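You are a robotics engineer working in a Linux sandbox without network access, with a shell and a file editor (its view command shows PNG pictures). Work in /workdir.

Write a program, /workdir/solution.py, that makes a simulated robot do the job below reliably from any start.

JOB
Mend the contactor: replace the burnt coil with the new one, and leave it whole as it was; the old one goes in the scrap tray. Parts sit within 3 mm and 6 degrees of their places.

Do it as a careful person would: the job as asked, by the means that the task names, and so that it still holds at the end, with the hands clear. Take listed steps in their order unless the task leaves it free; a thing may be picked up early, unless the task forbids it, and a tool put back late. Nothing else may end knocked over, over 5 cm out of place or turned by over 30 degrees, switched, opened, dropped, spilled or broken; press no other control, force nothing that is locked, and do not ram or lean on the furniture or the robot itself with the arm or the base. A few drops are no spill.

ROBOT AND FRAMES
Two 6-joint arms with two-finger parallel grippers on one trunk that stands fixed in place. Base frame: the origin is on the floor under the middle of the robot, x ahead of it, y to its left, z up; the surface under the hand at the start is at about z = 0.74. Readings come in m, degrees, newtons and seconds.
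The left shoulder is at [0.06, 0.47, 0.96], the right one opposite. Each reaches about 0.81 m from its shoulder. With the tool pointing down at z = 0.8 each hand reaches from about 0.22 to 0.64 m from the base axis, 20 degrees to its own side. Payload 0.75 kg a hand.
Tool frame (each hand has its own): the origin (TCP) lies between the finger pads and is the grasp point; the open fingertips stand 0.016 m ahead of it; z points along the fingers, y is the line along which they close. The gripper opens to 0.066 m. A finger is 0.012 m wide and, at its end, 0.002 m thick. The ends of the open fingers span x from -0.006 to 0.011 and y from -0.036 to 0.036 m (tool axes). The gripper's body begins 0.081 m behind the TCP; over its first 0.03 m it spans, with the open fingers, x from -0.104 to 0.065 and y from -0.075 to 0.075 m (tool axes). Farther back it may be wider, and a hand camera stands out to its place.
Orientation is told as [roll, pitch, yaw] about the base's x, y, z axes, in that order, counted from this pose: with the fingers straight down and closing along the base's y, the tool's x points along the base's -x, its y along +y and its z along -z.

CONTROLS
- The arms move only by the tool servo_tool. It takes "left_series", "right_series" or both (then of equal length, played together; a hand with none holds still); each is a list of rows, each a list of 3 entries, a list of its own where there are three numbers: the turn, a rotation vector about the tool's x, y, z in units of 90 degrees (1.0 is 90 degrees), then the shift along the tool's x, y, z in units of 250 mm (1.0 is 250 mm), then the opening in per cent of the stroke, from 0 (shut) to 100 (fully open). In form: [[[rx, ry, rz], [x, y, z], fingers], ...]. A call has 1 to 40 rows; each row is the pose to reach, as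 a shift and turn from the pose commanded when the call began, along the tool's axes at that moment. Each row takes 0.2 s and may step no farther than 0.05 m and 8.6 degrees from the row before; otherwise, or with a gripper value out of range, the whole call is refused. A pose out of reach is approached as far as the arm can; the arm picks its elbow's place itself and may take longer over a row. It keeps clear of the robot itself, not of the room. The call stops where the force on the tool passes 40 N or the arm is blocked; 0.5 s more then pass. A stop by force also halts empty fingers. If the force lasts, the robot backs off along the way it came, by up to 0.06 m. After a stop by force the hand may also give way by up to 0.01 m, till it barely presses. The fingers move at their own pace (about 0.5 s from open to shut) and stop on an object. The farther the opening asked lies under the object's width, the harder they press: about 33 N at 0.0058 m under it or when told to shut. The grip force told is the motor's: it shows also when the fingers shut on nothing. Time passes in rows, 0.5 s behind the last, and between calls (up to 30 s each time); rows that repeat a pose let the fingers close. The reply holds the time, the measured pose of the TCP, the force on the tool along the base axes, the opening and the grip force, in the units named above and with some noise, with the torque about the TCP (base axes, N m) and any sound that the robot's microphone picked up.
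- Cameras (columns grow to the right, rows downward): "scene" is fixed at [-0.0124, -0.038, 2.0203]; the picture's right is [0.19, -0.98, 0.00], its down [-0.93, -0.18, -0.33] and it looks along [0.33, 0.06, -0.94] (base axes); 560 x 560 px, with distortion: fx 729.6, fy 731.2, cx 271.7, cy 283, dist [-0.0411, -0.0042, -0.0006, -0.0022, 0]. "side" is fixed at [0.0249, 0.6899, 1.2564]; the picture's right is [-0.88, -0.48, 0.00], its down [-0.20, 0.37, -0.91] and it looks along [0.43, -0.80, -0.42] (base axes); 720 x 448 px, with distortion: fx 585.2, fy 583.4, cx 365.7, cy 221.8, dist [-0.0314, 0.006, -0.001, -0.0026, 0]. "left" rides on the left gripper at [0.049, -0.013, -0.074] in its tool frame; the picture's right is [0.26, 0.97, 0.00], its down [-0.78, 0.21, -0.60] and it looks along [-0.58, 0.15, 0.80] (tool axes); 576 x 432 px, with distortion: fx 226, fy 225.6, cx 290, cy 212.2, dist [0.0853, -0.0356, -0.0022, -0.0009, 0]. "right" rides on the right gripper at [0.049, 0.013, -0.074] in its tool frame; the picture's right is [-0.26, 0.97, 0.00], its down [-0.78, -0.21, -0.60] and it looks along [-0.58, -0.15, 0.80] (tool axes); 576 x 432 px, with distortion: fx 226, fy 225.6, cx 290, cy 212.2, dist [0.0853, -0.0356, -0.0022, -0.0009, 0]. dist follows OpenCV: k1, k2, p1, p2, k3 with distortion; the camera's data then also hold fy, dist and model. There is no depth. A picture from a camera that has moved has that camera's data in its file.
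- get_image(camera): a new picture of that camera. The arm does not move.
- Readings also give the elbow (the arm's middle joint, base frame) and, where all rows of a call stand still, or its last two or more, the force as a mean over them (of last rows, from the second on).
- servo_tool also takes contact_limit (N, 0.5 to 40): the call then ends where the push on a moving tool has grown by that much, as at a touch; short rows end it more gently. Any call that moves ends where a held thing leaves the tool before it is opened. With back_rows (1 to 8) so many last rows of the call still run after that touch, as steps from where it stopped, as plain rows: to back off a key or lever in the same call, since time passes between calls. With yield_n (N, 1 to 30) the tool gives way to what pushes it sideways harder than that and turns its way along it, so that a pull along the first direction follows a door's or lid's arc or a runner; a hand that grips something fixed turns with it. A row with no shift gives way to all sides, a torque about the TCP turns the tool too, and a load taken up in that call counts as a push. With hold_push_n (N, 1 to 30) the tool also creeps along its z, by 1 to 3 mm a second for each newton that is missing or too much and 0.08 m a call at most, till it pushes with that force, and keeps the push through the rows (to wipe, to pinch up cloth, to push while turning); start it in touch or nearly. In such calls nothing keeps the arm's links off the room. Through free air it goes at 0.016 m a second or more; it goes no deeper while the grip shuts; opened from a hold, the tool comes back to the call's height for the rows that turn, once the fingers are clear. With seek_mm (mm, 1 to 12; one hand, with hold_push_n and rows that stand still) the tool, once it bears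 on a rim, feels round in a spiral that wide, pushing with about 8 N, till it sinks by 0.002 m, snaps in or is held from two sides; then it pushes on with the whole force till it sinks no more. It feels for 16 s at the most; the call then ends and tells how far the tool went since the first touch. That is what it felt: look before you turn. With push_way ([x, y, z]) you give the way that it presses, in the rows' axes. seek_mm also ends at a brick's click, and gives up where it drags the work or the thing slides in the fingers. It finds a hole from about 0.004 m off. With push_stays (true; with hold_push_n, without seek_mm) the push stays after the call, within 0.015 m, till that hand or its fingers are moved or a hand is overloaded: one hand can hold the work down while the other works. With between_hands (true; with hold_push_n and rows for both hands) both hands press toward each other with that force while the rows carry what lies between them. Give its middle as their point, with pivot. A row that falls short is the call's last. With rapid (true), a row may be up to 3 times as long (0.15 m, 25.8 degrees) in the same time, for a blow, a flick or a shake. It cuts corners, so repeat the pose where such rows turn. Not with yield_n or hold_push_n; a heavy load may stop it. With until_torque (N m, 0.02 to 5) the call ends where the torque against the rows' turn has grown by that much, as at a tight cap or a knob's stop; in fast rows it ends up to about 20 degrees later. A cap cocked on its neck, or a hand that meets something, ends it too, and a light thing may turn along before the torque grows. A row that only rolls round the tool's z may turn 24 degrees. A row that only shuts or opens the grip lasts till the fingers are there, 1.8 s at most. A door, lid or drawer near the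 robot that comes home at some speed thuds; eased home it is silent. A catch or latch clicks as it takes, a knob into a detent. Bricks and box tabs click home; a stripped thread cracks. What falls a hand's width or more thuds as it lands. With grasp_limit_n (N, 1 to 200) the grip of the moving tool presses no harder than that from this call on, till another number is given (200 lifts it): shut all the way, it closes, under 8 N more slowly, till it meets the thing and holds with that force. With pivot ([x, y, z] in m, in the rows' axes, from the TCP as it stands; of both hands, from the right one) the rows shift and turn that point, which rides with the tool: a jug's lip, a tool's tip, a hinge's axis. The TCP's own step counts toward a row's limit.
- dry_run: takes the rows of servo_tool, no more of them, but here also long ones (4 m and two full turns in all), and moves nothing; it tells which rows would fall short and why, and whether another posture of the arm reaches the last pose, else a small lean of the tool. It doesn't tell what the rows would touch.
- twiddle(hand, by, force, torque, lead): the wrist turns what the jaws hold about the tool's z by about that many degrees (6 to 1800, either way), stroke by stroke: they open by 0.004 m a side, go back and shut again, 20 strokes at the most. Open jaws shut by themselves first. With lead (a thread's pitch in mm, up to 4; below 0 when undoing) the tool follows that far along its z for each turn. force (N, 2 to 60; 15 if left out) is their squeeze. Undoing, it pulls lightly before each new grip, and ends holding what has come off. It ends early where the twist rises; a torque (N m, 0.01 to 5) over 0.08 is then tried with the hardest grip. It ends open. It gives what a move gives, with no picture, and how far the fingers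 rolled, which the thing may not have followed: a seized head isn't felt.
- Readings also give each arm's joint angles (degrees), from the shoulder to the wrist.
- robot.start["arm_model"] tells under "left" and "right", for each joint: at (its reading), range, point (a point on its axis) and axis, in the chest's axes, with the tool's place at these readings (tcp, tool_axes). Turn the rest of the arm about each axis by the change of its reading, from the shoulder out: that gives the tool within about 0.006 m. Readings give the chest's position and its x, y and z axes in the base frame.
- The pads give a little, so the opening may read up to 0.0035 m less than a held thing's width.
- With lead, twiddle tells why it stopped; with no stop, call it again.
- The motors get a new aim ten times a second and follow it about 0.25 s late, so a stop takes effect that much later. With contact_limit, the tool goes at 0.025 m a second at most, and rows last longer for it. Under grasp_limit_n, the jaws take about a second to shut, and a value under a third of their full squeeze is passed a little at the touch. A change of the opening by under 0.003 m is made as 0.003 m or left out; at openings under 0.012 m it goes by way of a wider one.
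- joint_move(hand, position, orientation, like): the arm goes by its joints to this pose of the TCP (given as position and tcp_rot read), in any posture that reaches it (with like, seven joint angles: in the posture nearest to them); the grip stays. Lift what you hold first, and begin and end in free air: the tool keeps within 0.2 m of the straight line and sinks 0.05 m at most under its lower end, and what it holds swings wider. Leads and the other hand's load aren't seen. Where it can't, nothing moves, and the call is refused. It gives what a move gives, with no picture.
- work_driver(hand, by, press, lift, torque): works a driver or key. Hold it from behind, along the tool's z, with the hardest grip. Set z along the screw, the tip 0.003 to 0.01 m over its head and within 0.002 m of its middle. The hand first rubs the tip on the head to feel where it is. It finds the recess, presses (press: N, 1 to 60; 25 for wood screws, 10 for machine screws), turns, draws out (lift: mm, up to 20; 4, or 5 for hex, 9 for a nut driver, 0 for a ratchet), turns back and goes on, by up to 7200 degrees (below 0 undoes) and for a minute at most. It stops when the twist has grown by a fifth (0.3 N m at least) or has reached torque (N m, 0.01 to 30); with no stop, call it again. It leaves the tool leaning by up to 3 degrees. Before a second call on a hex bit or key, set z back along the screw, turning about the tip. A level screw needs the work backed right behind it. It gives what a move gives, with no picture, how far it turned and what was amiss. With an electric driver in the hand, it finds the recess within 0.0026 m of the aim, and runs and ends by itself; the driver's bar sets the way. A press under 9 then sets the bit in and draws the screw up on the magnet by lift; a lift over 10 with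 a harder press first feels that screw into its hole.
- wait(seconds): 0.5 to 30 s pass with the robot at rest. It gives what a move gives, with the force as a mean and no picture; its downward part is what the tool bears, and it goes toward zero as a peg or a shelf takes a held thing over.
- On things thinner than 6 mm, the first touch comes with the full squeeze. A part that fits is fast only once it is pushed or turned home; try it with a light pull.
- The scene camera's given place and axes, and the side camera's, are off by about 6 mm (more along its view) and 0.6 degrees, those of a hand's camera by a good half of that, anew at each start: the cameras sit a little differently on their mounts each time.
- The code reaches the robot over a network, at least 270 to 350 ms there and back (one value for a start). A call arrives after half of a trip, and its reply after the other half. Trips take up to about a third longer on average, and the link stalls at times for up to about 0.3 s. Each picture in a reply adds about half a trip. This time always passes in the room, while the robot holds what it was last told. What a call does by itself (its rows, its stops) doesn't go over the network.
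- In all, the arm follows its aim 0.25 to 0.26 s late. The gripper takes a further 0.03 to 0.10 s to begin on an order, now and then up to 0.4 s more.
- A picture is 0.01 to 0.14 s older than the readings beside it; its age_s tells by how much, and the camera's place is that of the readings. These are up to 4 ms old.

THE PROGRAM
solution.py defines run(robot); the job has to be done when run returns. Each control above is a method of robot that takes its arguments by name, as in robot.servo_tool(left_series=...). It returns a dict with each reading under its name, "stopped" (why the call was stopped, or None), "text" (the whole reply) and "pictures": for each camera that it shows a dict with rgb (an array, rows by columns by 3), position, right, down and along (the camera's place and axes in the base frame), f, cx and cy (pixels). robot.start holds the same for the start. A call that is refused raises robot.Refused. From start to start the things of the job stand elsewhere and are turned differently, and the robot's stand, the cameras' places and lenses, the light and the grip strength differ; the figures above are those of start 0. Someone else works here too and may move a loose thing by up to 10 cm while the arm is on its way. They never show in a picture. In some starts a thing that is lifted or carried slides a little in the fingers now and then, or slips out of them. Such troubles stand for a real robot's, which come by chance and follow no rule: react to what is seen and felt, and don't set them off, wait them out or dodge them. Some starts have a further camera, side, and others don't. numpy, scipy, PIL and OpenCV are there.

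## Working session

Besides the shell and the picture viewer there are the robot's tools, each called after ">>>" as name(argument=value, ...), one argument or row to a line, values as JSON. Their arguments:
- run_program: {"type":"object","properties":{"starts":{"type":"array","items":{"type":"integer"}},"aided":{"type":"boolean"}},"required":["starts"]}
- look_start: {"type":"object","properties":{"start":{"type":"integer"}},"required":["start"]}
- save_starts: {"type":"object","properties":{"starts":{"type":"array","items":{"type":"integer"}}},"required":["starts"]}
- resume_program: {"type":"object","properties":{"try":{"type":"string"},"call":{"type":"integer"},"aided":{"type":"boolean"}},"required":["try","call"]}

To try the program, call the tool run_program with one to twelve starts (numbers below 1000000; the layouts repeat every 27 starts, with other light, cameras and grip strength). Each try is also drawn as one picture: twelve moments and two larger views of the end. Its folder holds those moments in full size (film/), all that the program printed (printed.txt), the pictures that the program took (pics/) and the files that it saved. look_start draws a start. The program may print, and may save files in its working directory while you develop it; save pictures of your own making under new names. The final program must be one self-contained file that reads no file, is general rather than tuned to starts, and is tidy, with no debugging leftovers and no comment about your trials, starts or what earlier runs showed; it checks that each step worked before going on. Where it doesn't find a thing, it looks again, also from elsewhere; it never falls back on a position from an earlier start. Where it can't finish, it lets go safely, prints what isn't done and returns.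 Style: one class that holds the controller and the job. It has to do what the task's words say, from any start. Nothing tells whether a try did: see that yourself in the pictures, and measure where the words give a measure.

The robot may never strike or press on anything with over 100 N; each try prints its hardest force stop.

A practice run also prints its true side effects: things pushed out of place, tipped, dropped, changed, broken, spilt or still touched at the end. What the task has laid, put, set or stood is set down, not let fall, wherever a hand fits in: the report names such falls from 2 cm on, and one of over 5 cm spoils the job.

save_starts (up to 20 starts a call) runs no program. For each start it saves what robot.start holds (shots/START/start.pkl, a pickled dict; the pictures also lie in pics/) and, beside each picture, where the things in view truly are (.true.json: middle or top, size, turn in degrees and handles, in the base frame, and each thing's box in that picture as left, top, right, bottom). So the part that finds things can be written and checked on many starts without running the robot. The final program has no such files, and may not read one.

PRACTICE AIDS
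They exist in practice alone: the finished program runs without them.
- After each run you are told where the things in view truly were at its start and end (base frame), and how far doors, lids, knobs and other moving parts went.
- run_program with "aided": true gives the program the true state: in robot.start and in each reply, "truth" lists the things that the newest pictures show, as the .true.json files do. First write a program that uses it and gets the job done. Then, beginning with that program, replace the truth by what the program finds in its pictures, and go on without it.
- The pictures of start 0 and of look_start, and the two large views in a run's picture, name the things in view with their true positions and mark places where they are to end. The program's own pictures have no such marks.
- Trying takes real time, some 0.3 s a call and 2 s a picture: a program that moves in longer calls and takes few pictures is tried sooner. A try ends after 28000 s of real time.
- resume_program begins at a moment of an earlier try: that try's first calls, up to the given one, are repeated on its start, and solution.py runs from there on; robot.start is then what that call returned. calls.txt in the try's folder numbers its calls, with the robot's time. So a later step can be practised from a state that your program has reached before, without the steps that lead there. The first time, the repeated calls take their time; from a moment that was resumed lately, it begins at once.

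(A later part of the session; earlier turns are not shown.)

```bash
cd /workdir; cat src/b_vision.py
```

```text
# ---------------------------------------------------------------- seeing

def disc(radius):
    return cv2.getStructuringElement(cv2.MORPH_ELLIPSE, (2 * radius + 1,) * 2)


def view_of(picture, camera=None):
    """A picture made ready for fitting; camera is its pose, if known better than it is given."""
    if camera is None:
        axes = np.column_stack([picture[key] for key in ("right", "down", "along")])
        camera = pose(Rotation.from_matrix(axes).as_rotvec(), picture["position"])
    rgb = np.asarray(picture["rgb"], np.float32)[..., :3]
    soft = cv2.GaussianBlur(rgb, (0, 0), 1.0) + 4
    greenness = np.log(soft[..., 1] ** 2 / (soft[..., 0] * soft[..., 2]))
    green = (greenness > 0.3) & (soft[..., 1] > np.maximum(soft[..., 0], 70))
    if green.mean() > 0.02:
        rgb = rgb * (np.array(COLOURS["mat"]) / np.median(rgb[green], 0)).astype(np.float32)
    tone = np.sqrt(rgb + 8)
    view = SimpleNamespace(camera=camera, tone=tone, free=np.ones(rgb.shape[:2], np.uint8),
                           focal=np.array([picture["f"], picture.get("fy", picture["f"])]),
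                           centre=np.array([picture["cx"], picture["cy"]]),
                           dist=np.array(picture.get("dist", np.zeros(5)), float))
    for key, blur in (("sharp", 0.7), ("blunt", 1.3)):
        smooth = cv2.GaussianBlur(tone, (0, 0), blur)
        slopes = [cv2.Sobel(smooth, -1, i, 1 - i, scale=1 / 8) for i in (1, 0)]
        steep = norm(np.dstack(slopes)) + 1e-6
        broad = cv2.morphologyEx(steep, cv2.MORPH_OPEN, disc(round(3 * blur + 0.5)))  # soft shadows
        setattr(view, key, [slope * (1 - broad / steep)[..., None] for slope in slopes])
    return view


def project(view, points):
    """The pixels at which the view shows these points."""
    local = (points - view.camera[:3, 3]) @ view.camera[:3, :3]
    x, y = np.moveaxis(local[..., :2] / np.maximum(local[..., 2:], MM), -1, 0)
    k1, k2, p1, p2, k3 = view.dist
    r = np.minimum(x * x + y * y, 3.0)
    scale = 1 + r * (k1 + r * (k2 + r * k3))
    bent = np.stack([x * scale + 2 * p1 * x * y + p2 * (r + 2 * x * x),
                     y * scale + 2 * p2 * x * y + p1 * (r + 2 * y * y)], -1)
    return np.clip(bent * view.focal + view.centre, -5000, 5000)


def ground_point(view, pixel, height):
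    """The point at this height that the view shows at the pixel."""
    lens = np.array([[view.focal[0], 0, view.centre[0]], [0, view.focal[1], view.centre[1]], UP])
    flat = cv2.undistortPoints(np.array([[pixel]], float), lens, view.dist).ravel()
    ray = view.camera[:3, :3] @ np.append(flat, 1)
    return view.camera[:3, 3] + ray * (height - view.camera[2, 3]) / ray[2]


def sample(image, pixels):
    """The picture's values at a 2-D array of pixel positions; zero outside it."""
    return cv2.remap(image, pixels.astype(np.float32), None, cv2.INTER_LINEAR)


def in_sight(view, pixels):
    inside = ((pixels > 3) & (pixels < np.array(view.free.shape[::-1]) - 4)).all(-1)
    column, row = np.moveaxis((pixels * inside[..., None]).round().astype(int), -1, 0)
    return inside & (view.free[row, column] > 0)


def fill_hull(image, pixels, value):
    hull = cv2.convexHull(pixels.round().astype(np.int32))
    cv2.fillConvexPoly(image, hull, value)


def trace(eye, rays, things):
    """How far along each ray (1 is its length) the first thing lies, and that thing's tone."""
    depth, tone = np.full(len(rays), np.inf), np.tile(TONES["mat"], (len(rays), 1))
    for name, at in things.items():
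        shape = BODIES[name]
        to_middle = middle_of(name, at) - eye
        near = np.flatnonzero(norm(np.cross(rays, to_middle)) < 1.05 * norm(shape.half) * norm(rays))
        start, ways = (eye - at[:3, 3]) @ at[:3, :3], (rays[near] @ at[:3, :3])[:, None] + 1e-12
        a, b = (shape.low - start) / ways, (shape.high - start) / ways
        enter, leave = np.minimum(a, b).max(2), np.maximum(a, b).min(2)
        enter[(enter > leave) | (enter < 0)] = np.inf
        first = enter.min(1) < depth[near]
        depth[near[first]] = enter.min(1)[first]
        tone[near[first]] = shape.tones[enter.argmin(1)[first]]
    return depth, tone


def edges_at(view, points, ways, before, after):
    """Edge points in the picture, with the changes of tone that may show across each."""
    pixels = project(view, points)
    along = project(view, points + ways * MM) - pixels
    normals = along[:, ::-1] * [-1, 1] / (norm(along)[:, None] + 1e-9)
    crease = norm(after - before) < 1.5
    step = np.where(crease[:, None], 1, after - before)
    hue = step - step.mean(1, keepdims=True)  # holds under any shade or glare
    shiny = crease | (before == TONES["iron"]).all(1) | (after == TONES["iron"]).all(1)
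    steps = np.stack([step, np.where(norm(hue)[:, None] > 0.8, hue, step)]
                     + [np.where(shiny[:, None], grey, step) for grey in (-1, 1)], 2)
    return SimpleNamespace(points=points, pixels=pixels, normals=normals, crease=crease, ways=ways,
                           steps=(steps / np.linalg.norm(steps, axis=1, keepdims=True)).astype(np.float32),
                           weights=np.minimum(norm(along), 2) * np.where(crease, 0.35, 1))


def outline(view, moving, fixed):
    """The edges of the moving things that the view should show."""
    things, eye = {**fixed, **moving}, view.camera[:3, 3]
    points = np.vstack([apply(at, BODIES[name].points) for name, at in moving.items()])
    ways = np.vstack([BODIES[name].ways @ at[:3, :3].T for name, at in moving.items()])
    seen = np.flatnonzero(in_sight(view, project(view, points)))
    rays = points[seen] - eye
    clear = (1 - trace(eye, rays, things)[0]) * norm(rays) < 0.5 * MM
    seen, rays = seen[clear], rays[clear]
    across = np.cross(rays, ways[seen])
    across *= (norm(rays) / (norm(across) + 1e-9) / view.focal[0])[:, None]
    beside = rays + np.multiply.outer([-1.6, -0.3, 0.3, 1.6], across)
    tones = trace(eye, beside.reshape(-1, 3), things)[1].reshape(4, -1, 3)
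    plain = (norm(tones[3] - tones[0]) < 1.5) == (norm(tones[2] - tones[1]) < 1.5)
    return edges_at(view, points[seen[plain]], ways[seen[plain]], tones[0, plain], tones[3, plain])


def response(slopes, edges, pixels, pick=slice(None)):
    """How strongly the picture shows each edge (rows) at each of several pixels (columns)."""
    across = sum(sample(slope, pixels) * edges.normals[pick, None, i, None].astype(np.float32)
                 for i, slope in enumerate(slopes))
    return (across @ edges.steps[pick]).max(2)


def spread(at, turns, shifts):
    """Twists that tell how unsure a pose is, by the errors about and along its axes."""
    spins = at[:3, :3].T * np.array(turns)[:, None] * DEG
    slides = at[:3, :3].T * np.array(shifts)[:, None] * MM
    return np.block([[spins, np.cross(at[:3, 3], spins)], [np.zeros((3, 3)), slides]])


def twisted(twist, point):
    """The correction of a pose that a small twist stands for, exact at the point."""
    return shift(np.cross(twist[..., :3], point) + twist[..., 3:]) @ about(point, twist[..., :3])


def flow(view, points, twists):
    """Pixel motion of the points (n x 2 x k) for one unit of each twist."""
    speeds = np.cross(twists[:, None, :3], points) + twists[:, None, 3:]
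    return np.moveaxis(project(view, points + 0.01 * speeds) - project(view, points), 0, -1) * 100


def scan(view, edges, twists, tries):
    """Rough matches of the edges within their spread, as (evidence, amount of each twist)."""
    total = np.cumsum(edges.weights)
    pick = np.searchsorted(total, np.linspace(0, total[-1], 162)[1:-1])
    points = edges.points[pick]
    motion = flow(view, points, twists)
    drift = motion.mean(0)
    to_shift = np.linalg.pinv(drift)
    reach = np.clip(2.5 * norm(drift), 3, 50)
    axes = [np.arange(-np.ceil(r / 2), np.ceil(r / 2) + 1) * 2 for r in reach]
    shifts = np.stack(np.meshgrid(*axes), -1).reshape(-1, 2)
    slid = np.swapaxes(motion @ to_shift @ shifts.T, 1, 2)
    draws = np.random.default_rng(0).normal(size=(tries, len(twists)))
    draws[0] = 0
    matches = []
    for amounts in draws - draws @ drift.T @ to_shift.T:
        pixels = project(view, apply(twisted(amounts @ twists, points.mean(0)), points))
        shown = np.clip(response(view.blunt, edges, pixels[:, None] + slid, pick) / 0.5, 0, 1).mean(0)
        moves = amounts + shifts @ to_shift.T
        evidence = shown - 0.25 - 0.005 * (moves ** 2).sum(1)
        matches.append((evidence.max() * total[-1], moves[evidence.argmax()]))
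    return matches


def refine(view, edges_for, twists, amounts, point):
    """Pull the edges onto the picture's; edges_for gives them for a correction of the pose."""
    for radius in (5, 3, 2, 1.5):
        edges = edges_for(twisted(amounts @ twists, point))
        if len(edges.points) < 12:
            return None
        offsets = np.arange(-radius - 0.5, radius + 0.6, 0.25)
        shown = response(view.sharp, edges,
                         edges.pixels[:, None] + offsets[:, None] * edges.normals[:, None])
        shown, offsets, before, after = shown[:, 1:-1], offsets[1:-1], shown[:, :-2], shown[:, 2:]
        peaks = (shown >= before) & (shown > after)
        appeal = peaks * np.sqrt(np.clip(shown, 0, 1)) * np.exp(-(offsets / radius) ** 2)
        best = np.arange(len(shown)), appeal.argmax(1)
        gaps = offsets[best[1]]
        strength = np.clip((shown[best] - 0.08) / 0.3, 0, 1) * (appeal[best] > 0)
        motion = np.einsum("ni,nik->nk", edges.normals, flow(view, edges.points, twists))
        change = np.zeros(len(twists))
        for _ in range(8):
            trust = edges.weights * strength / (1 + ((gaps - motion @ change) * 4 / radius) ** 2)
            change = np.linalg.solve((motion.T * trust) @ motion + 3 * np.eye(len(twists)),
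                                     (motion.T * trust) @ gaps - 3 * amounts)
        amounts = amounts + change
    matched = strength * np.clip(2.5 - 2 * np.abs(gaps - motion @ change), 0, 1)
    score = np.average(matched, weights=edges.weights)
    return SimpleNamespace(correction=twisted(amounts @ twists, point), score=score,
                           size=edges.weights.sum(), surprise=norm(amounts),
                           evidence=(score - 0.4) * edges.weights.sum() - amounts @ amounts)


def best_match(view, models, twists, tries):
    """The best fit among several models, each a function that gives edges for a correction."""
    rough = []
    for index, edges_for in enumerate(models):
        edges = edges_for(np.eye(4))
        if len(edges.points) >= 12:
            rough += [(evidence, index, amounts, edges.points.mean(0))
                      for evidence, amounts in scan(view, edges, twists, tries)]
    fits = []
    for _, index, amounts, point in sorted(rough, key=lambda match: -match[0])[:3 + len(rough) // 12]:
        found = refine(view, models[index], twists, amounts, point)
        if found:
            found.index = index
            fits.append(found)
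    return max(fits, key=lambda found: found.evidence, default=None)


def fit(view, guesses, fixed, twists, tries):
    """Fit things to the view. Each guess holds the poses of things that move as one."""
    def moved(guess, correction):
        return {name: correction @ at for name, at in guess.items()}

    models = [lambda correction, guess=guess: outline(view, moved(guess, correction), fixed)
              for guess in guesses]
    found = best_match(view, models, twists, tries)
    if found:
        found.poses = moved(guesses[found.index], found.correction)
    return found


def best_of(fits, handicaps, least):
    """The fit that scores highest after its handicap; None if its own score is under the least."""
    merits = [found.score - handicap if found else 0 for found, handicap in zip(fits, handicaps)]
    found = fits[np.argmax(merits)]
    return found if found and found.score > least else None


def yellowness(tones):
    return (tones[..., :2].mean(-1) - tones[..., 2]) / tones.mean(-1)


def likeliest(view, guesses, others):
    """Of guesses that differ only in their brass marks, the one that shows them; in doubt the first."""
    eye, votes = view.camera[:3, 3], 4.0 * (np.arange(len(guesses)) == 0)
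    for index, guess in enumerate(guesses):
        for name, at in guess.items():
            marks = apply(at, BODIES[name].marks)
            pixels = project(view, marks)
            seen = in_sight(view, pixels) & (trace(eye, marks - eye, {**others, **guess})[0] > 0.997)
            column, row = pixels[seen].round().astype(int).T
            limit = (yellowness(TONES["brass"]) + yellowness(BODIES[name].tones[0])) / 2
            votes[index] += np.where(yellowness(view.tone[row, column]) > limit, 0.7, -0.3).sum()
    return guesses[votes.argmax()]


def colour_map(view):
    """The name of the nearest known colour at each pixel, whatever its shading."""
    tone = cv2.GaussianBlur(view.tone, (0, 0), 0.7)
    misses = []
    for known in TONES.values():
        shade = tone @ known / (known @ known)
        misses.append(norm(tone - shade[..., None] * known) + 4 * np.maximum(np.abs(shade - 1) - 0.1, 0))
    return np.array(list(TONES))[np.argmin(misses, 0)]


def silhouette(view, things, margin):
    """The pixels that the things cover, and those within the margin of them."""
    mask = np.zeros(view.free.shape, np.uint8)
    for name, at in things.items():
        for box in corners(BODIES[name].low, BODIES[name].high):
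            fill_hull(mask, project(view, apply(at, box)), 1)
    return cv2.dilate(mask, np.ones((2 * margin + 1,) * 2, np.uint8)) > 0


def wears_its_colours(view, colours, name, things):
    """Whether the view shows enough of a thing's colours where it was fitted."""
    shown = colours[silhouette(view, things, 0) & (view.free > 0)]
    return np.isin(shown, BODIES[name].colours).sum() > 0.25 * len(shown)


def sightings(view, colours, name, others, count):
    """Places on the table where the view shows the thing's colours in the midst of bare table."""
    shape = BODIES[name]
    like = np.isin(colours, shape.colours) & ~silhouette(view, others, 1) & (view.free > 0)
    distance = norm(ground_point(view, view.centre, TABLE) - view.camera[:3, 3])
    size = np.sqrt(shape.half[0] * shape.half[1]) * view.focal[0] / distance
    inner, outer = (cv2.GaussianBlur(like.astype(np.float32), (0, 0), k * size) for k in (0.6, 1.6))
    bare = np.isin(colours, ("mat", "shade")) + 0.3 * (colours == "beige")
    around = cv2.GaussianBlur(bare.astype(np.float32), (0, 0), 1.6 * size)
    appeal = (inner - outer) * around
    places = []
    for _ in range(count):
        _, top, _, pixel = cv2.minMaxLoc(appeal)
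        if top < 0.01:
            break
        places.append(ground_point(view, pixel, TABLE + 1.5 * shape.half[2]) * [1, 1, 0] + TABLE * UP)
        cv2.circle(appeal, pixel, int(1.5 * size), 0, -1)
    return places
```

```bash
cd /workdir; cat src/c_hand.py; sed -n 1,330p src/d_job.py
```

```text
# ---------------------------------------------------------------- the hand (tool axes) and the arm

STROKE = 66 * MM
FINGERTIP = np.array([2.5, 0, 18]) * MM
# Lines of the outline of the finger at +y, as its camera sees it, counted from its gripping face.
FINGER_LINES = np.array([[(14.7, 18.6, -19.4), (6.9, 3.0, 18.3)], [(7.3, 0.2, 18.3), (-2.3, 0.1, 18.3)],
                         [(-2.3, 0.1, 18.3), (-25.4, 6.4, -49.4)]]) * MM
FINGER_BLADE = np.array([(7.3, 0, 18.3), (7, 3, 18.3), (-2.3, 0, 18.3), (-28, 7, -58), (21, 31, -50),
                         (18, 5, -40), (-26, 8, -72), (16, 8, -68), (16, 35, -62)]) * MM
FINGER_KNUCKLE = np.array([(x, y, z) for x, z in ((14, -24), (24, -41), (28.5, -49), (27, -56), (10, -60))
                           for y in (4, 36)]) * MM
JOINT_SIGNS = dict(left=(-1, 1, 1, -1, 1, -1), right=(1, 1, 1, 1, 1, 1))
JOINT_ZEROS = (0, -78.69, -11.31, 0, 0, 0)


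def both_fingers(points, opening):
    points = points + [0, opening / 2, 0]
    return points * [1, -1, 1], points


def finger_edges(view, opening, correction):
    """The fingers' outline as their camera should see it, dark against the mat."""
    counts = (24, 8, 36)
    line = np.vstack([np.linspace(a, b, n + 2)[1:-1] for (a, b), n in zip(FINGER_LINES, counts)])
    ways = np.repeat(FINGER_LINES[:, 1] - FINGER_LINES[:, 0], counts, 0)
    ways = np.vstack([ways * [-1, 1, -1], ways]) / np.tile(norm(ways), 2)[:, None]
    points = apply(correction, np.vstack(both_fingers(line, opening)))
    tones = [np.tile(TONES[side], (len(ways), 1)) for side in ("dark", "mat")]
    return edges_at(view, points, ways @ correction[:3, :3].T, *tones)


def hand_points(opening, flare=0.4):
    """Points on the fingers, the gripper's body and the camera, to be kept off other things."""
    finger = [(x, y, 18 - back) for back in (0, 6, 12, 20, 30, 42, 56, 72)
              for x in (-4 - 0.34 * back, 2.5, 9 + 0.2 * back + 8 * (back > 50))
              for y in (0, 3 + flare * back)]
    palm = [(x, y, -81) for x in (-104, -70, -35, 0, 35, 65) for y in (-75, -38, 0, 38, 75)]
    palm += [(x, y, -111) for x in (-104, 65) for y in (-75, 75)]
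    camera = [(x, y, z) for x, z in ((42, -62), (66, -72)) for y in (-28, 0, 28)]
    points = np.vstack([*both_fingers(np.array(finger), 0), palm, camera]) * MM
    travel = np.outer(np.repeat([-0.5, 0.5, 0], [len(finger), len(finger), len(palm + camera)]), [0, 1, 0])
    return points + np.multiply.outer(opening, travel)


def joints_for(arm, tool):
    """Azimuth, shoulder pitch, elbow bend, forearm roll, wrist pitch and tool roll for a pose."""
    upper, fore, hand = arm.lengths
    wrist = tool[..., :3, 3] - hand * tool[..., :3, 2] - arm.shoulder
    azimuth = np.arctan2(wrist[..., 1], wrist[..., 0])
    bend = np.arccos(np.clip((norm(wrist) ** 2 - upper ** 2 - fore ** 2) / (2 * upper * fore), -1, 1))
    pitch = (-np.arctan2(wrist[..., 2], norm(wrist[..., :2]))
             - np.arctan2(fore * np.sin(bend), upper + fore * np.cos(bend)))
    rest = turn("y", -pitch - bend) @ turn("z", -azimuth) @ tool @ turn("y", -np.pi / 2)
    return np.stack([azimuth, pitch, bend, np.arctan2(rest[..., 1, 0], -rest[..., 2, 0]),
                     np.arccos(np.clip(rest[..., 0, 0], -1, 1)),
                     np.arctan2(rest[..., 0, 1], rest[..., 0, 2])], -1)


def tool_for(arm, joints):
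    """The tool's pose, as the motors tell it, at these joint angles."""
    upper, fore, hand = (shift([length, 0, 0]) for length in arm.lengths)
    q = np.moveaxis(joints, -1, 0)
    return (shift(arm.shoulder) @ turn("z", q[0]) @ turn("y", q[1]) @ upper @ turn("y", q[2]) @ fore
            @ turn("x", q[3]) @ turn("y", q[4]) @ hand @ turn("x", q[5]) @ turn("y", np.pi / 2))


def rates(arm, joints, point=(0, 0, 0)):
    """How the tool turns, and how a point of it moves (rows), with each joint (columns)."""
    tools = tool_for(arm, joints + 1e-4 * np.eye(7, 6, -1)) @ shift(point)
    return np.hstack([rotvec_of(tools[1:] @ inverse(tools[0])), (tools[1:] - tools[0])[:, :3, 3]]).T / 1e-4


def joints_read(arm, reading):
    """The joint angles of a reading, made finer by the tool's position."""
    told = (np.delete(reading[arm.side + "_joint angles"], 2) * JOINT_SIGNS[arm.side] + JOINT_ZEROS) * DEG
    gap = reading[arm.side + "_position"] - tool_for(arm, told)[:3, 3]
    return told + np.linalg.pinv(rates(arm, told)[3:]) @ gap


def line_between(start, end, stride):
    """Poses in a straight line after start, up to end."""
    twist, way = rotvec_of(end @ inverse(start)), end[:3, 3] - start[:3, 3]
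    count = int(max(norm(way) / stride, norm(twist) / (4 * DEG))) + 1
    part = np.arange(1, count + 1)[:, None] / count
    return shift(part * way) @ about(start[:3, 3], part * twist) @ start


# ---------------------------------------------------------------- the table, as a map of heights

CELL = 2 * MM
MAP_ORIGIN, MAP_SHAPE = np.array([0.0, -0.7]), (700, 500)
MAP_POINTS = np.dstack([*np.meshgrid(*(MAP_ORIGIN[i] + CELL * np.arange(MAP_SHAPE[1 - i]) for i in (0, 1))),
                        np.full(MAP_SHAPE, TABLE)])


def look_up(grid, points):
    cells = ((points[..., :2] - MAP_ORIGIN) / CELL).round().astype(int)
    return grid[np.clip(cells[..., 1], 0, MAP_SHAPE[0] - 1), np.clip(cells[..., 0], 0, MAP_SHAPE[1] - 1)]


def widened(grid, margin):
    return cv2.dilate(grid, disc(round(margin / CELL)))


def distance_from(mask):
    return cv2.distanceTransform((~mask).astype(np.uint8), cv2.DIST_L2, 5) * CELL


def hidden_heights(bare, eye, nearest):
    """How high things may stand where the eye sees no bare table.

    A wide thing may rise steeply behind its front edge, but not where the table shows past it.
    """
    ahead = MAP_POINTS[..., 0]
    front = np.maximum.accumulate(bare * np.maximum(ahead, nearest), 1)
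    depth = cv2.dilate(cv2.erode((ahead - front) * (front > 0), np.ones((31, 1))), np.ones((71, 1)))
    rise = np.minimum(1.5 * depth, 0.3)
    rays = MAP_POINTS + 0.85 * rise[..., None] * UP - eye
    rise[look_up(bare, eye + rays * (TABLE - eye[2]) / rays[..., 2:])] = 0
    return np.maximum(rise, np.minimum(2 * distance_from(bare), 15 * MM))


def heights_of(name, at):
    """A map of the table with only this thing on it."""
    grid = np.full(MAP_SHAPE, TABLE, np.float32)
    for box in sorted(apply(at, corners(BODIES[name].low, BODIES[name].high)), key=lambda b: b[:, 2].max()):
        fill_hull(grid, (box[:, :2] - MAP_ORIGIN) / CELL, float(box[:, 2].max()))
    return grid


def clearance(ground, tools, points):
    """How high above the ground the lowest of the points stays, for each pose of the tool."""
    placed = apply(tools, points)
    return (placed[..., 2] - look_up(ground, placed)).min(-1)


def rests_of(name):
    """Poses at the origin on each face (rows; upright first, then on either end) at many yaws."""
    tips = pose(np.array([(0, 0, 0), (1, 0, 0), (-1, 0, 0), (0, 1, 0), (0, -1, 0), (2, 0, 0)]) * np.pi / 2)
    tips = tips @ shift(-BODIES[name].middle)
    tips = raised(tips, -apply(tips, hull_of(name))[..., 2].min(1))
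    return turn("z", np.arange(0, 360, 15) * DEG) @ tips[:, None]


def perches_of(name, centre, scatter, ground, dice):
    """Random poses in which a part may lie round a pose, each tilted till it sits lowest."""
    shape, perches = BODIES[name], []
    tilts = pose(np.mgrid[-40:41:8, -40:41:8, :1].reshape(3, -1).T * DEG)
    for x, y, yaw, roll in dice.normal(size=(400, 4)) * scatter * (MM, MM, DEG, DEG):
        lying = turn("z", yaw) @ turn("y", round(roll * 2 / np.pi) * np.pi / 2) @ shift(-shape.middle)
        poses = centre @ shift([x, y, 0]) @ tilts @ lying
        gaps = clearance(ground, poses, shape.points[::3])
        perches.append(raised(poses[gaps.argmax()], -gaps.max()))
    return perches


def grasps_of(name, to_insert):
    """Tool poses in a part's frame: closing along any axis that fits, from all round that axis."""
    shape, grasps = BODIES[name], []
    for closing in (turn("z", np.pi / 2), np.eye(4), turn("x", np.pi / 2)):
        if 2 * shape.half @ np.abs(closing[:3, 1]) < STROKE - 8 * MM:
            tools = closing @ np.concatenate([turn("x", side) @ turn("y", np.arange(0, 360, 5) * DEG)
                                              for side in (0, np.pi)])
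            pinch = shape.middle if abs(closing[2, 1]) > 0.5 else shape.pinch * UP
            if name == "cover" and to_insert:  # held near one end, so that the camera sees past it
                tools = tools[tools[:, 2, 0] < 0.05]
                pinch = pinch + np.outer(np.sign(tools[:, 1, 0]), [0, 22 * MM, 0])
            grasps.append(shift(pinch) @ tools @ shift(-FINGERTIP))
    return np.concatenate(grasps)


def width_in(name, grasp):
    """How far apart the fingers stand when they hold a part in this grasp."""
    return 2 * np.abs(grasp[..., :3, 1]).round() @ BODIES[name].half


def way_out(at, grasp):
    """The steepest way along the faces by which a part is grasped, for each unit of height."""
    normal = at[:3, :3] @ grasp[:3, 1].round()
    return (UP - normal * normal[2]) / (1 - normal[2] ** 2)


def squared(name, grip):
    """A part's pose in the hand once the shut fingers have turned it flat and centred it."""
    grip = about(FINGERTIP, np.cross(grip[:3, :3] @ grip[1, :3].round(), [0, 1, 0])) @ grip
    return shift([0, -middle_of(name, grip)[1], 0]) @ grip


def nearest_like(name, at, other):
    """Of the poses in which a thing looks the same as in this one, that nearest to the other."""
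    count = BODIES[name].symmetry
    likes = at @ turn("z", np.arange(count) * 2 * np.pi / count)
    return likes[angle_between(other, likes).argmin()]


def misfit(name, at, goal):
    """Distance and angle between two poses of a part, like turns left aside."""
    distance = norm(middle_of(name, at) - middle_of(name, goal))
    return distance, angle_between(at, nearest_like(name, goal, at))


# ---------------------------------------------------------------- the job

STEPS = (("cover", "aside"), ("carrier", "aside"), ("armature", "aside"), ("burnt coil", "tray"),
         ("new coil", "seat"), ("armature", "seat"), ("carrier", "seat"), ("cover", "seat"))
FAIR_FIT, GOOD_FIT, SURE_FIT, FINE_FIT = 0.35, 0.45, 0.55, 0.75  # shares of a thing's edges seen
LEAST_SIZE = 130  # pixels of edge without which a thing sought from close by is not believed
SLACK = 11 * MM  # by which the fingers open wider than a part where there is little room
TOUCH = 13  # an upward force, in newtons, that the joints' friction does not explain
PATIENCE = 900  # seconds after which a step is not tried again
TRUNK_REACH, TRUNK_HEIGHT = 0.195, 0.11  # the hands keep off the robot by so much, ahead and above
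SWEEP = [np.array([x, y, TABLE]) for y in (0.1, 0.25, -0.05, 0.4, -0.2) for x in (0.33, 0.48)]
# A part at the end of the reach may be taken with the hand canted toward either finger.
CANTS = about(FINGERTIP, np.outer([0, -16, 16], [DEG, 0, 0])) @ shift(np.outer([0, -3, -3], MM * UP))
# A motor leads its joint by the friction, and by a sag that grows with the lever of the hand's
# weight (first row turning down, second row up). A joint at rest sticks, then slips by a least step.
FRICTION = np.array([0.13, 0.35, 0.39, 0.16, 0.22, 0.17]) * DEG
SAG = np.array([[0, 4.0, 0.8, 2.2, 3.6, 0], [0, 0.95, 0.8, 2.2, 3.6, 0]]) * DEG
SLIP = np.array([0.14, 0.2, 0.45, 0.2, 0.28, 0.25]) * DEG
JOINT_SETS = np.array(list(np.ndindex((2,) * 6)))[1:]
# Errors of the tool that count alike: about x, y, z and along x, y, z.
LEEWAY = np.array([0.9 * DEG, 0.9 * DEG, 0.6 * DEG, 0.5 * MM, 0.5 * MM, 1.8 * MM])


class Mender:
    """Drives both arms through the job. A step that goes wrong raises an error and is redone."""

    def __init__(self, robot):
        self.robot, self.reading = robot, robot.start
        self.arms = [self.new_arm(side) for side in ("left", "right")]
        self.things = {}  # the poses of the things that are not in a hand
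        self.lost = {}  # where things were that went astray and have not been picked up since
        self.latched, self.mishaps = True, 0  # mishaps counts those not yet cleared up
        self.mat = np.ones(MAP_SHAPE, bool)
        self.backdrop = np.full(MAP_SHAPE, TABLE + 0.1, np.float32)

    def new_arm(self, side):
        """An arm's measures and state.

        aim holds the motors' angles and trim what has been learnt about their leads. skew and
        offset correct the tool's pose as read; fixes keeps those seen in other postures. mount is
        the camera's pose, and grip that of the held part, in the tool's axes.
        """
        start = self.robot.start
        model = start["arm_model"][side]
        chain = np.array([model["point"][1], model["point"][3], model["point"][5], model["tcp"]])
        arm = SimpleNamespace(
            side=side, lengths=norm(np.diff(chain, axis=0)),
            shoulder=start["chest position"] + chain[0] @ np.array(start["chest axes"]),
            trim=np.zeros((2, 6)), parked=False, skew=np.eye(4), offset=np.zeros(3), fixed_at=None,
            fixes=[], mount=None, mount_score=-1.0, opening=STROKE, holds=None, grip=None)
        arm.angles = joints_read(arm, start)
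        arm.aim = self.resting_aim(arm)
        return arm

    # ------------------------------------------------------------ moving

    def width(self, arm):
        return self.reading[arm.side + "_grip_width"]

    def push(self, arm):
        """The upward force on the tool."""
        return self.reading[arm.side + "_wrist_force"][2]

    def tool(self, arm, angles=None):
        """The tool's true pose: that of the joints, corrected by what the camera last saw."""
        read = tool_for(arm, arm.angles if angles is None else angles)
        true = arm.skew @ read
        true[..., :3, 3] = read[..., :3, 3] + arm.offset
        return true

    def held(self, arm):
        """The pose of the held part."""
        return self.tool(arm) @ arm.grip

    def joints(self, arm, tools):
        """The joint angles at which the tool truly has these poses."""
        read = inverse(arm.skew) @ tools
        read[..., :3, 3] = tools[..., :3, 3] - arm.offset
        return joints_for(arm, read)

    def swung(self, arm, tool, rise):
        """The pose to which the shoulder alone brings the tool when it lifts it by that much."""
        angles = self.joints(arm, tool)
        return self.tool(arm, angles + np.eye(6)[1] * rise / rates(arm, angles)[5, 1])

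    def leads(self, arm, angles):
        """By how much each motor has to lead its joint to turn it down (first row) or up."""
        return np.outer([-1, 1], FRICTION) + SAG * rates(arm, angles)[5] + arm.trim

    def resting_aim(self, arm):
        return arm.angles + self.leads(arm, arm.angles).mean(0)

    def reckon_aim(self, arm):
        """After a mishap, take the motors' aim to be one at which free joints would rest as they do."""
        arm.aim = arm.angles + np.clip(arm.aim - arm.angles, *self.leads(arm, arm.angles))

    def command(self, arm, aims):
        """Send the motors through these joint angles, in rows that servo_tool accepts."""
        path = [arm.aim]
        for aim in aims:
            a, b = tool_for(arm, np.array([path[-1], aim]))
            rows = int(max(norm(b[:3, 3] - a[:3, 3]) / 0.04, angle_between(a, b) / (7 * DEG))) + 1
            path += list(np.linspace(path[-1], aim, rows + 1)[1:])
        for first in range(1, len(path), 40):
            aims = np.array(path[first:first + 40])
            rows = [[(rotvec_of(step) / (np.pi / 2)).tolist(), (step[:3, 3] / 0.25).tolist(),
                     float(100 * arm.opening / STROKE)]
                    for step in inverse(tool_for(arm, arm.aim)) @ tool_for(arm, aims)]
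            self.reading = self.robot.servo_tool(**{arm.side + "_series": rows})
            arm.angles, arm.aim, arm.parked = joints_read(arm, self.reading), aims[-1], False
            self.check_move(arm)

    def check_move(self, arm):
        """Listen for the cover's latch, and raise an error if the move stopped or lost its load."""
        self.latched |= "snap" in self.reading.get("heard", "")
        trouble = self.reading["stopped"]
        if trouble:
            arm.trim[:] = 0
            arm.aim = self.resting_aim(arm)
        elif "out of reach" in self.reading["text"]:
            trouble = "a pose is out of reach"
            self.reckon_aim(arm)
        if arm.holds and self.width(arm) < width_in(arm.holds, inverse(arm.grip)) - 8 * MM:
            name, arm.holds = arm.holds, None
            self.things[name] = self.held(arm)
            self.lose(name, "left the fingers")
        if trouble:
            raise RuntimeError(trouble)

    def follow(self, arm, path, free=True):
        """Move through joint angles with each motor leading, and learn from where the joints stop."""
        there, since, way, aims = arm.angles, arm.angles, np.zeros(6), [arm.aim]
        for angles in path:
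            turning = np.sign(angles - there) * (np.abs(angles - there) > SLIP / 3)
            since = np.where(turning * (turning != way), there, since)
            way, there = np.where(turning, turning, way), np.where(turning, angles, there)
            down, up = self.leads(arm, angles)
            aims.append(np.where(turning, angles + np.where(turning > 0, up, down), aims[-1]))
        self.command(arm, aims[1:])
        asked, short = np.abs(there - since), there - arm.angles
        telling = (asked > 0.9 * SLIP) & (free | (short * way < 0.4 * asked))
        sides = np.array([way < 0, way > 0]) | (asked > 5 * DEG)
        arm.trim += 0.45 * np.clip(short, -DEG, DEG) * telling * sides
        drift = arm.trim.mean(0) - np.clip(arm.trim.mean(0), -0.6 * DEG, 0.6 * DEG)
        arm.aim, arm.trim = arm.aim - drift, np.clip(arm.trim - drift, -1.2 * DEG, 1.2 * DEG)

    def glide(self, arm, goal, stride=10 * MM, free=True):
        """Move the tool in a straight line; free tells that nothing should be in its way."""
        self.follow(arm, self.joints(arm, line_between(self.tool(arm), goal, stride)), free)

    def errors(self, arm, goal):
        """What each joint does at the fingertips or the held part, and what is wanted, in leeways."""
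        point = arm.grip[:3, 3] if arm.holds else FINGERTIP
        effects = rates(arm, arm.angles, point) / LEEWAY[:, None]
        return effects, effects @ (self.joints(arm, goal) - arm.angles)

    def nudge(self, arm, goal, free=True):
        """Make a short move with only those joints that are worth unsticking."""
        effects, wanted = self.errors(arm, goal)
        steps = np.linalg.pinv(effects * JOINT_SETS[:, None]) @ wanted
        steps = JOINT_SETS * np.sign(steps) * np.maximum(np.abs(steps), SLIP)
        reversing = steps * (arm.aim - self.resting_aim(arm)) < 0
        scatter = JOINT_SETS * SLIP * norm(effects.T) * np.where(reversing, 0.7, 0.5)
        best = np.argmin(np.hypot(norm(steps @ effects.T - wanted), norm(scatter)))
        self.follow(arm, [arm.angles + steps[best]], free)

    def settle(self, arm, goal, leeways, tries=5):
        """Bring the tool within so many leeways of the goal; True if something bears it up."""
        if np.abs(self.errors(arm, goal)[1]).max() > 8:
            self.glide(arm, goal)
        for _ in range(tries):
            if self.push(arm) < TOUCH and np.abs(self.errors(arm, goal)[1]).max() > leeways:
                self.nudge(arm, goal)
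        return self.push(arm) > TOUCH

    def descend(self, arm, goal, stride, way=UP):
        """Go down to the goal in short steps; True if something bears the tool up."""
        height = self.tool(arm)[2, 3] - goal[2, 3]
        for level in np.linspace(height, 0, int(max(height, 0) / stride) + 2)[1:]:
            self.nudge(arm, raised(goal, level, way), free=False)
            before, height = height, self.tool(arm)[2, 3] - goal[2, 3]
            push, stalled = self.push(arm), before - height < 0.4 * stride
            if push > TOUCH or stalled and height - level > (4 if push > 10.5 else 6) * MM:
                return True
        return False

    def relax(self, arm):
        """Stop pressing: aim each joint where it stands."""
        self.command(arm, [self.resting_aim(arm)])

    def set_fingers(self, arm, opening):
        arm.opening = min(opening, STROKE)
        self.command(arm, [arm.aim] * 2)

    def ground(self, margin, without=None):
        """Heights of everything on the table, each thing widened by the margin."""
        heights = [heights_of(name, at) for name, at in self.things.items() if name != without]
        return widened(np.max(heights + [self.backdrop], 0), margin)

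    def recall_fix(self, arm, goal):
        """Correct the tool's pose as the camera did in the posture most like the goal's."""
        if arm.fixes:
            there, fixes = self.joints(arm, goal), arm.fixes + [(arm.fixed_at, arm.skew, arm.offset)]
            arm.fixed_at, arm.skew, arm.offset = min(fixes, key=lambda fix: np.abs(fix[0] - there).sum())

    def travel(self, arm, goal):
        """Go to the goal, or as low over it as is safe, rising no more than the ground demands."""
        self.recall_fix(arm, goal)
        start, points = self.tool(arm), hand_points(self.width(arm))
        margin = 18 * MM if arm.fixed_at is not None else 35 * MM
        if arm.holds:
            points, margin = np.vstack([points, apply(arm.grip, BODIES[arm.holds].points[::3])]), 14 * MM
        first, last = self.joints(arm, np.array([start, goal]))
        count = int(max(norm((goal - start)[:3, 3]) / 0.025, np.abs(last - first).max() / (6 * DEG)))
        part = np.linspace(0, 1, count + 2)[:, None]
        tools = self.tool(arm, first + part * (last - first))
        lift = margin - clearance(self.ground(14 * MM), tools, points)
        apart = 0.025 * np.maximum(np.abs(part - part.T) * (count + 1) - 1.5, 0)
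        dip = min(count, 6) * 2.5 * MM  # in fast moves the joints trail unevenly
        heights = (tools[:, 2, 3] + lift + dip - 0.7 * apart).max(1)  # ramps lead up to each obstacle
        heights = np.minimum(np.maximum.accumulate(heights), np.maximum.accumulate(heights[::-1])[::-1])
        tools = raised(tools, np.maximum(heights - tools[:, 2, 3], 0))
        self.follow(arm, self.joints(arm, np.concatenate([
            line_between(start, tools[0], 12 * MM), tools[1:],
            line_between(tools[-1], raised(goal, max(lift[-1], 0)), 15 * MM)])))

    def park(self, arm):
        if not arm.parked:
            self.travel(arm, shift([*arm.shoulder[:2] + [0.27, 0], TABLE + 0.24]) @ turn("y", np.pi))
            arm.parked = True

    def make_way(self, arm):
        """Park the other arm."""
        self.park(self.arms[arm is self.arms[0]])

    # ------------------------------------------------------------ looking

    def picture(self, camera):
        return self.robot.get_image(camera=camera)["pictures"][camera]

    def calibrate(self, arm, picture):
        """Find where the camera sits on the hand from the outline of the open fingers."""
        view = view_of(picture)
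        view.camera = inverse(tool_for(arm, arm.angles)) @ view.camera
        found = best_match(view, [lambda change: finger_edges(view, self.width(arm), change)],
                           spread(view.camera, (0.3, 0.3, 0.3), (2, 2, 4.5)), 24)
        if found and found.score > arm.mount_score:
            arm.mount, arm.mount_score = inverse(found.correction) @ view.camera, found.score

    def hand_view(self, arm):
        """A new view from the hand's camera, with the fingers masked out."""
        picture = self.picture(arm.side)
        if arm.mount_score < 0.95 and self.width(arm) > 60 * MM:
            self.calibrate(arm, picture)
        tool = self.tool(arm)
        view = view_of(picture, tool @ arm.mount)
        for shape in (FINGER_BLADE, FINGER_KNUCKLE):
            for finger in both_fingers(shape, self.width(arm)):
                fill_hull(view.free, project(view, apply(tool, finger)), 0)
        view.free = cv2.erode(view.free, np.ones((7, 7), np.uint8))
        return view

    def scene_view(self):
        self.withdraw()
        return view_of(self.picture("scene"))

    def doubt(self, arm):
        """How unsure the tool's pose is; that grows with the way gone since the camera fixed it."""
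        tilt, place = 3.0, 11.0
        if arm.fixed_at is not None:
            gone = np.abs(arm.angles - arm.fixed_at).sum() / DEG
            tilt, place = min(0.5 + 0.025 * gone, 2.5), min(1.2 + 0.07 * gone, 7.0)
        return spread(shift(self.tool(arm)[:3, 3]), [tilt] * 3, [place, place, min(place, 6)])

    def others(self, *names):
        """The poses of all things but these, with what the hands hold."""
        held = {arm.holds: self.held(arm) for arm in self.arms if arm.holds}
        return {name: at for name, at in {**self.things, **held}.items() if name not in names}

    def lose(self, name, reason):
        """Give up a thing's pose, so that it will be looked for again."""
        self.lost[name] = self.things.pop(name)
        raise RuntimeError(f"the {name} {reason}")

    def refix(self, arm, view, correction):
        """Correct the tool's pose, and with it the view's."""
        true, read = correction @ self.tool(arm), tool_for(arm, arm.angles)
        arm.skew, arm.offset = pose(rotvec_of(true @ inverse(read))), true[:3, 3] - read[:3, 3]
        arm.fixed_at, view.camera = arm.angles, correction @ view.camera
        if not arm.holds:
            arm.fixes.append((arm.angles, arm.skew, arm.offset))

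    def see_base(self, arm, view, without=None):
        """Fix the tool's pose by the contactor, which stands still."""
        whole = {name: at for name, at in self.things.items()
                 if name == "base" or name != without and self.is_seated(name)}
        for scale, tries in ((1, 24), (2, 60)):
            found = fit(view, [whole], self.others(*whole), self.doubt(arm) * scale, tries)
            if found and found.score > GOOD_FIT:
                self.refix(arm, view, inverse(found.correction))
                return
        raise RuntimeError("the contactor is not where it was expected")

    def see_label(self, view):
        """Check by its label and the old coil's terminals which way round the contactor stands."""
        whole = self.others("tray", "new coil")
        ways = [{name: at @ turn("z", angle) for name, at in whole.items()} for angle in (0, np.pi)]
        self.things.update(likeliest(view, ways, self.others(*whole)))

    def see_terminals(self, view, name):
        """Check by its terminals which way round and up the new coil is."""
        if name == "new coil":
            ways = [{name: at} for at in self.things[name] @ COIL_LIKES]
            self.things.update(likeliest(view, ways, self.others(name)))

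    def see_loose(self, arm, view, name):
        """Look for a thing that lies on the table near its known place, and level the tool by it."""
        at, doubt = self.things[name], self.doubt(arm)
        if name == "armature":  # too slim to tell the tool's tilt or height
            doubt = doubt * np.array([0.05, 0.05, 1, 1.3, 1.3, 0.5])[:, None]
        twists = np.vstack([doubt, spread(shift(middle_of(name, at)), (0.1, 0.1, 4), (4, 4, 0.1))])
        guesses = at @ COIL_LIKES[:2 if "coil" in name else 1]
        found = fit(view, [{name: guess} for guess in guesses], self.others(name), twists, 30)
        if not found or found.score < GOOD_FIT:
            self.lose(name, "is not where it was expected")
        seen, up = found.poses[name], UP @ guesses[found.index][:3, :3]
        levelling = about(self.tool(arm)[:3, 3], np.cross(seen[:3, :3] @ up, UP))
        gap = middle_of(name, at) - middle_of(name, levelling @ seen)
        correction = shift(gap if arm.fixed_at is None and norm(gap) < 35 * MM else gap * UP) @ levelling
        self.refix(arm, view, correction)
```

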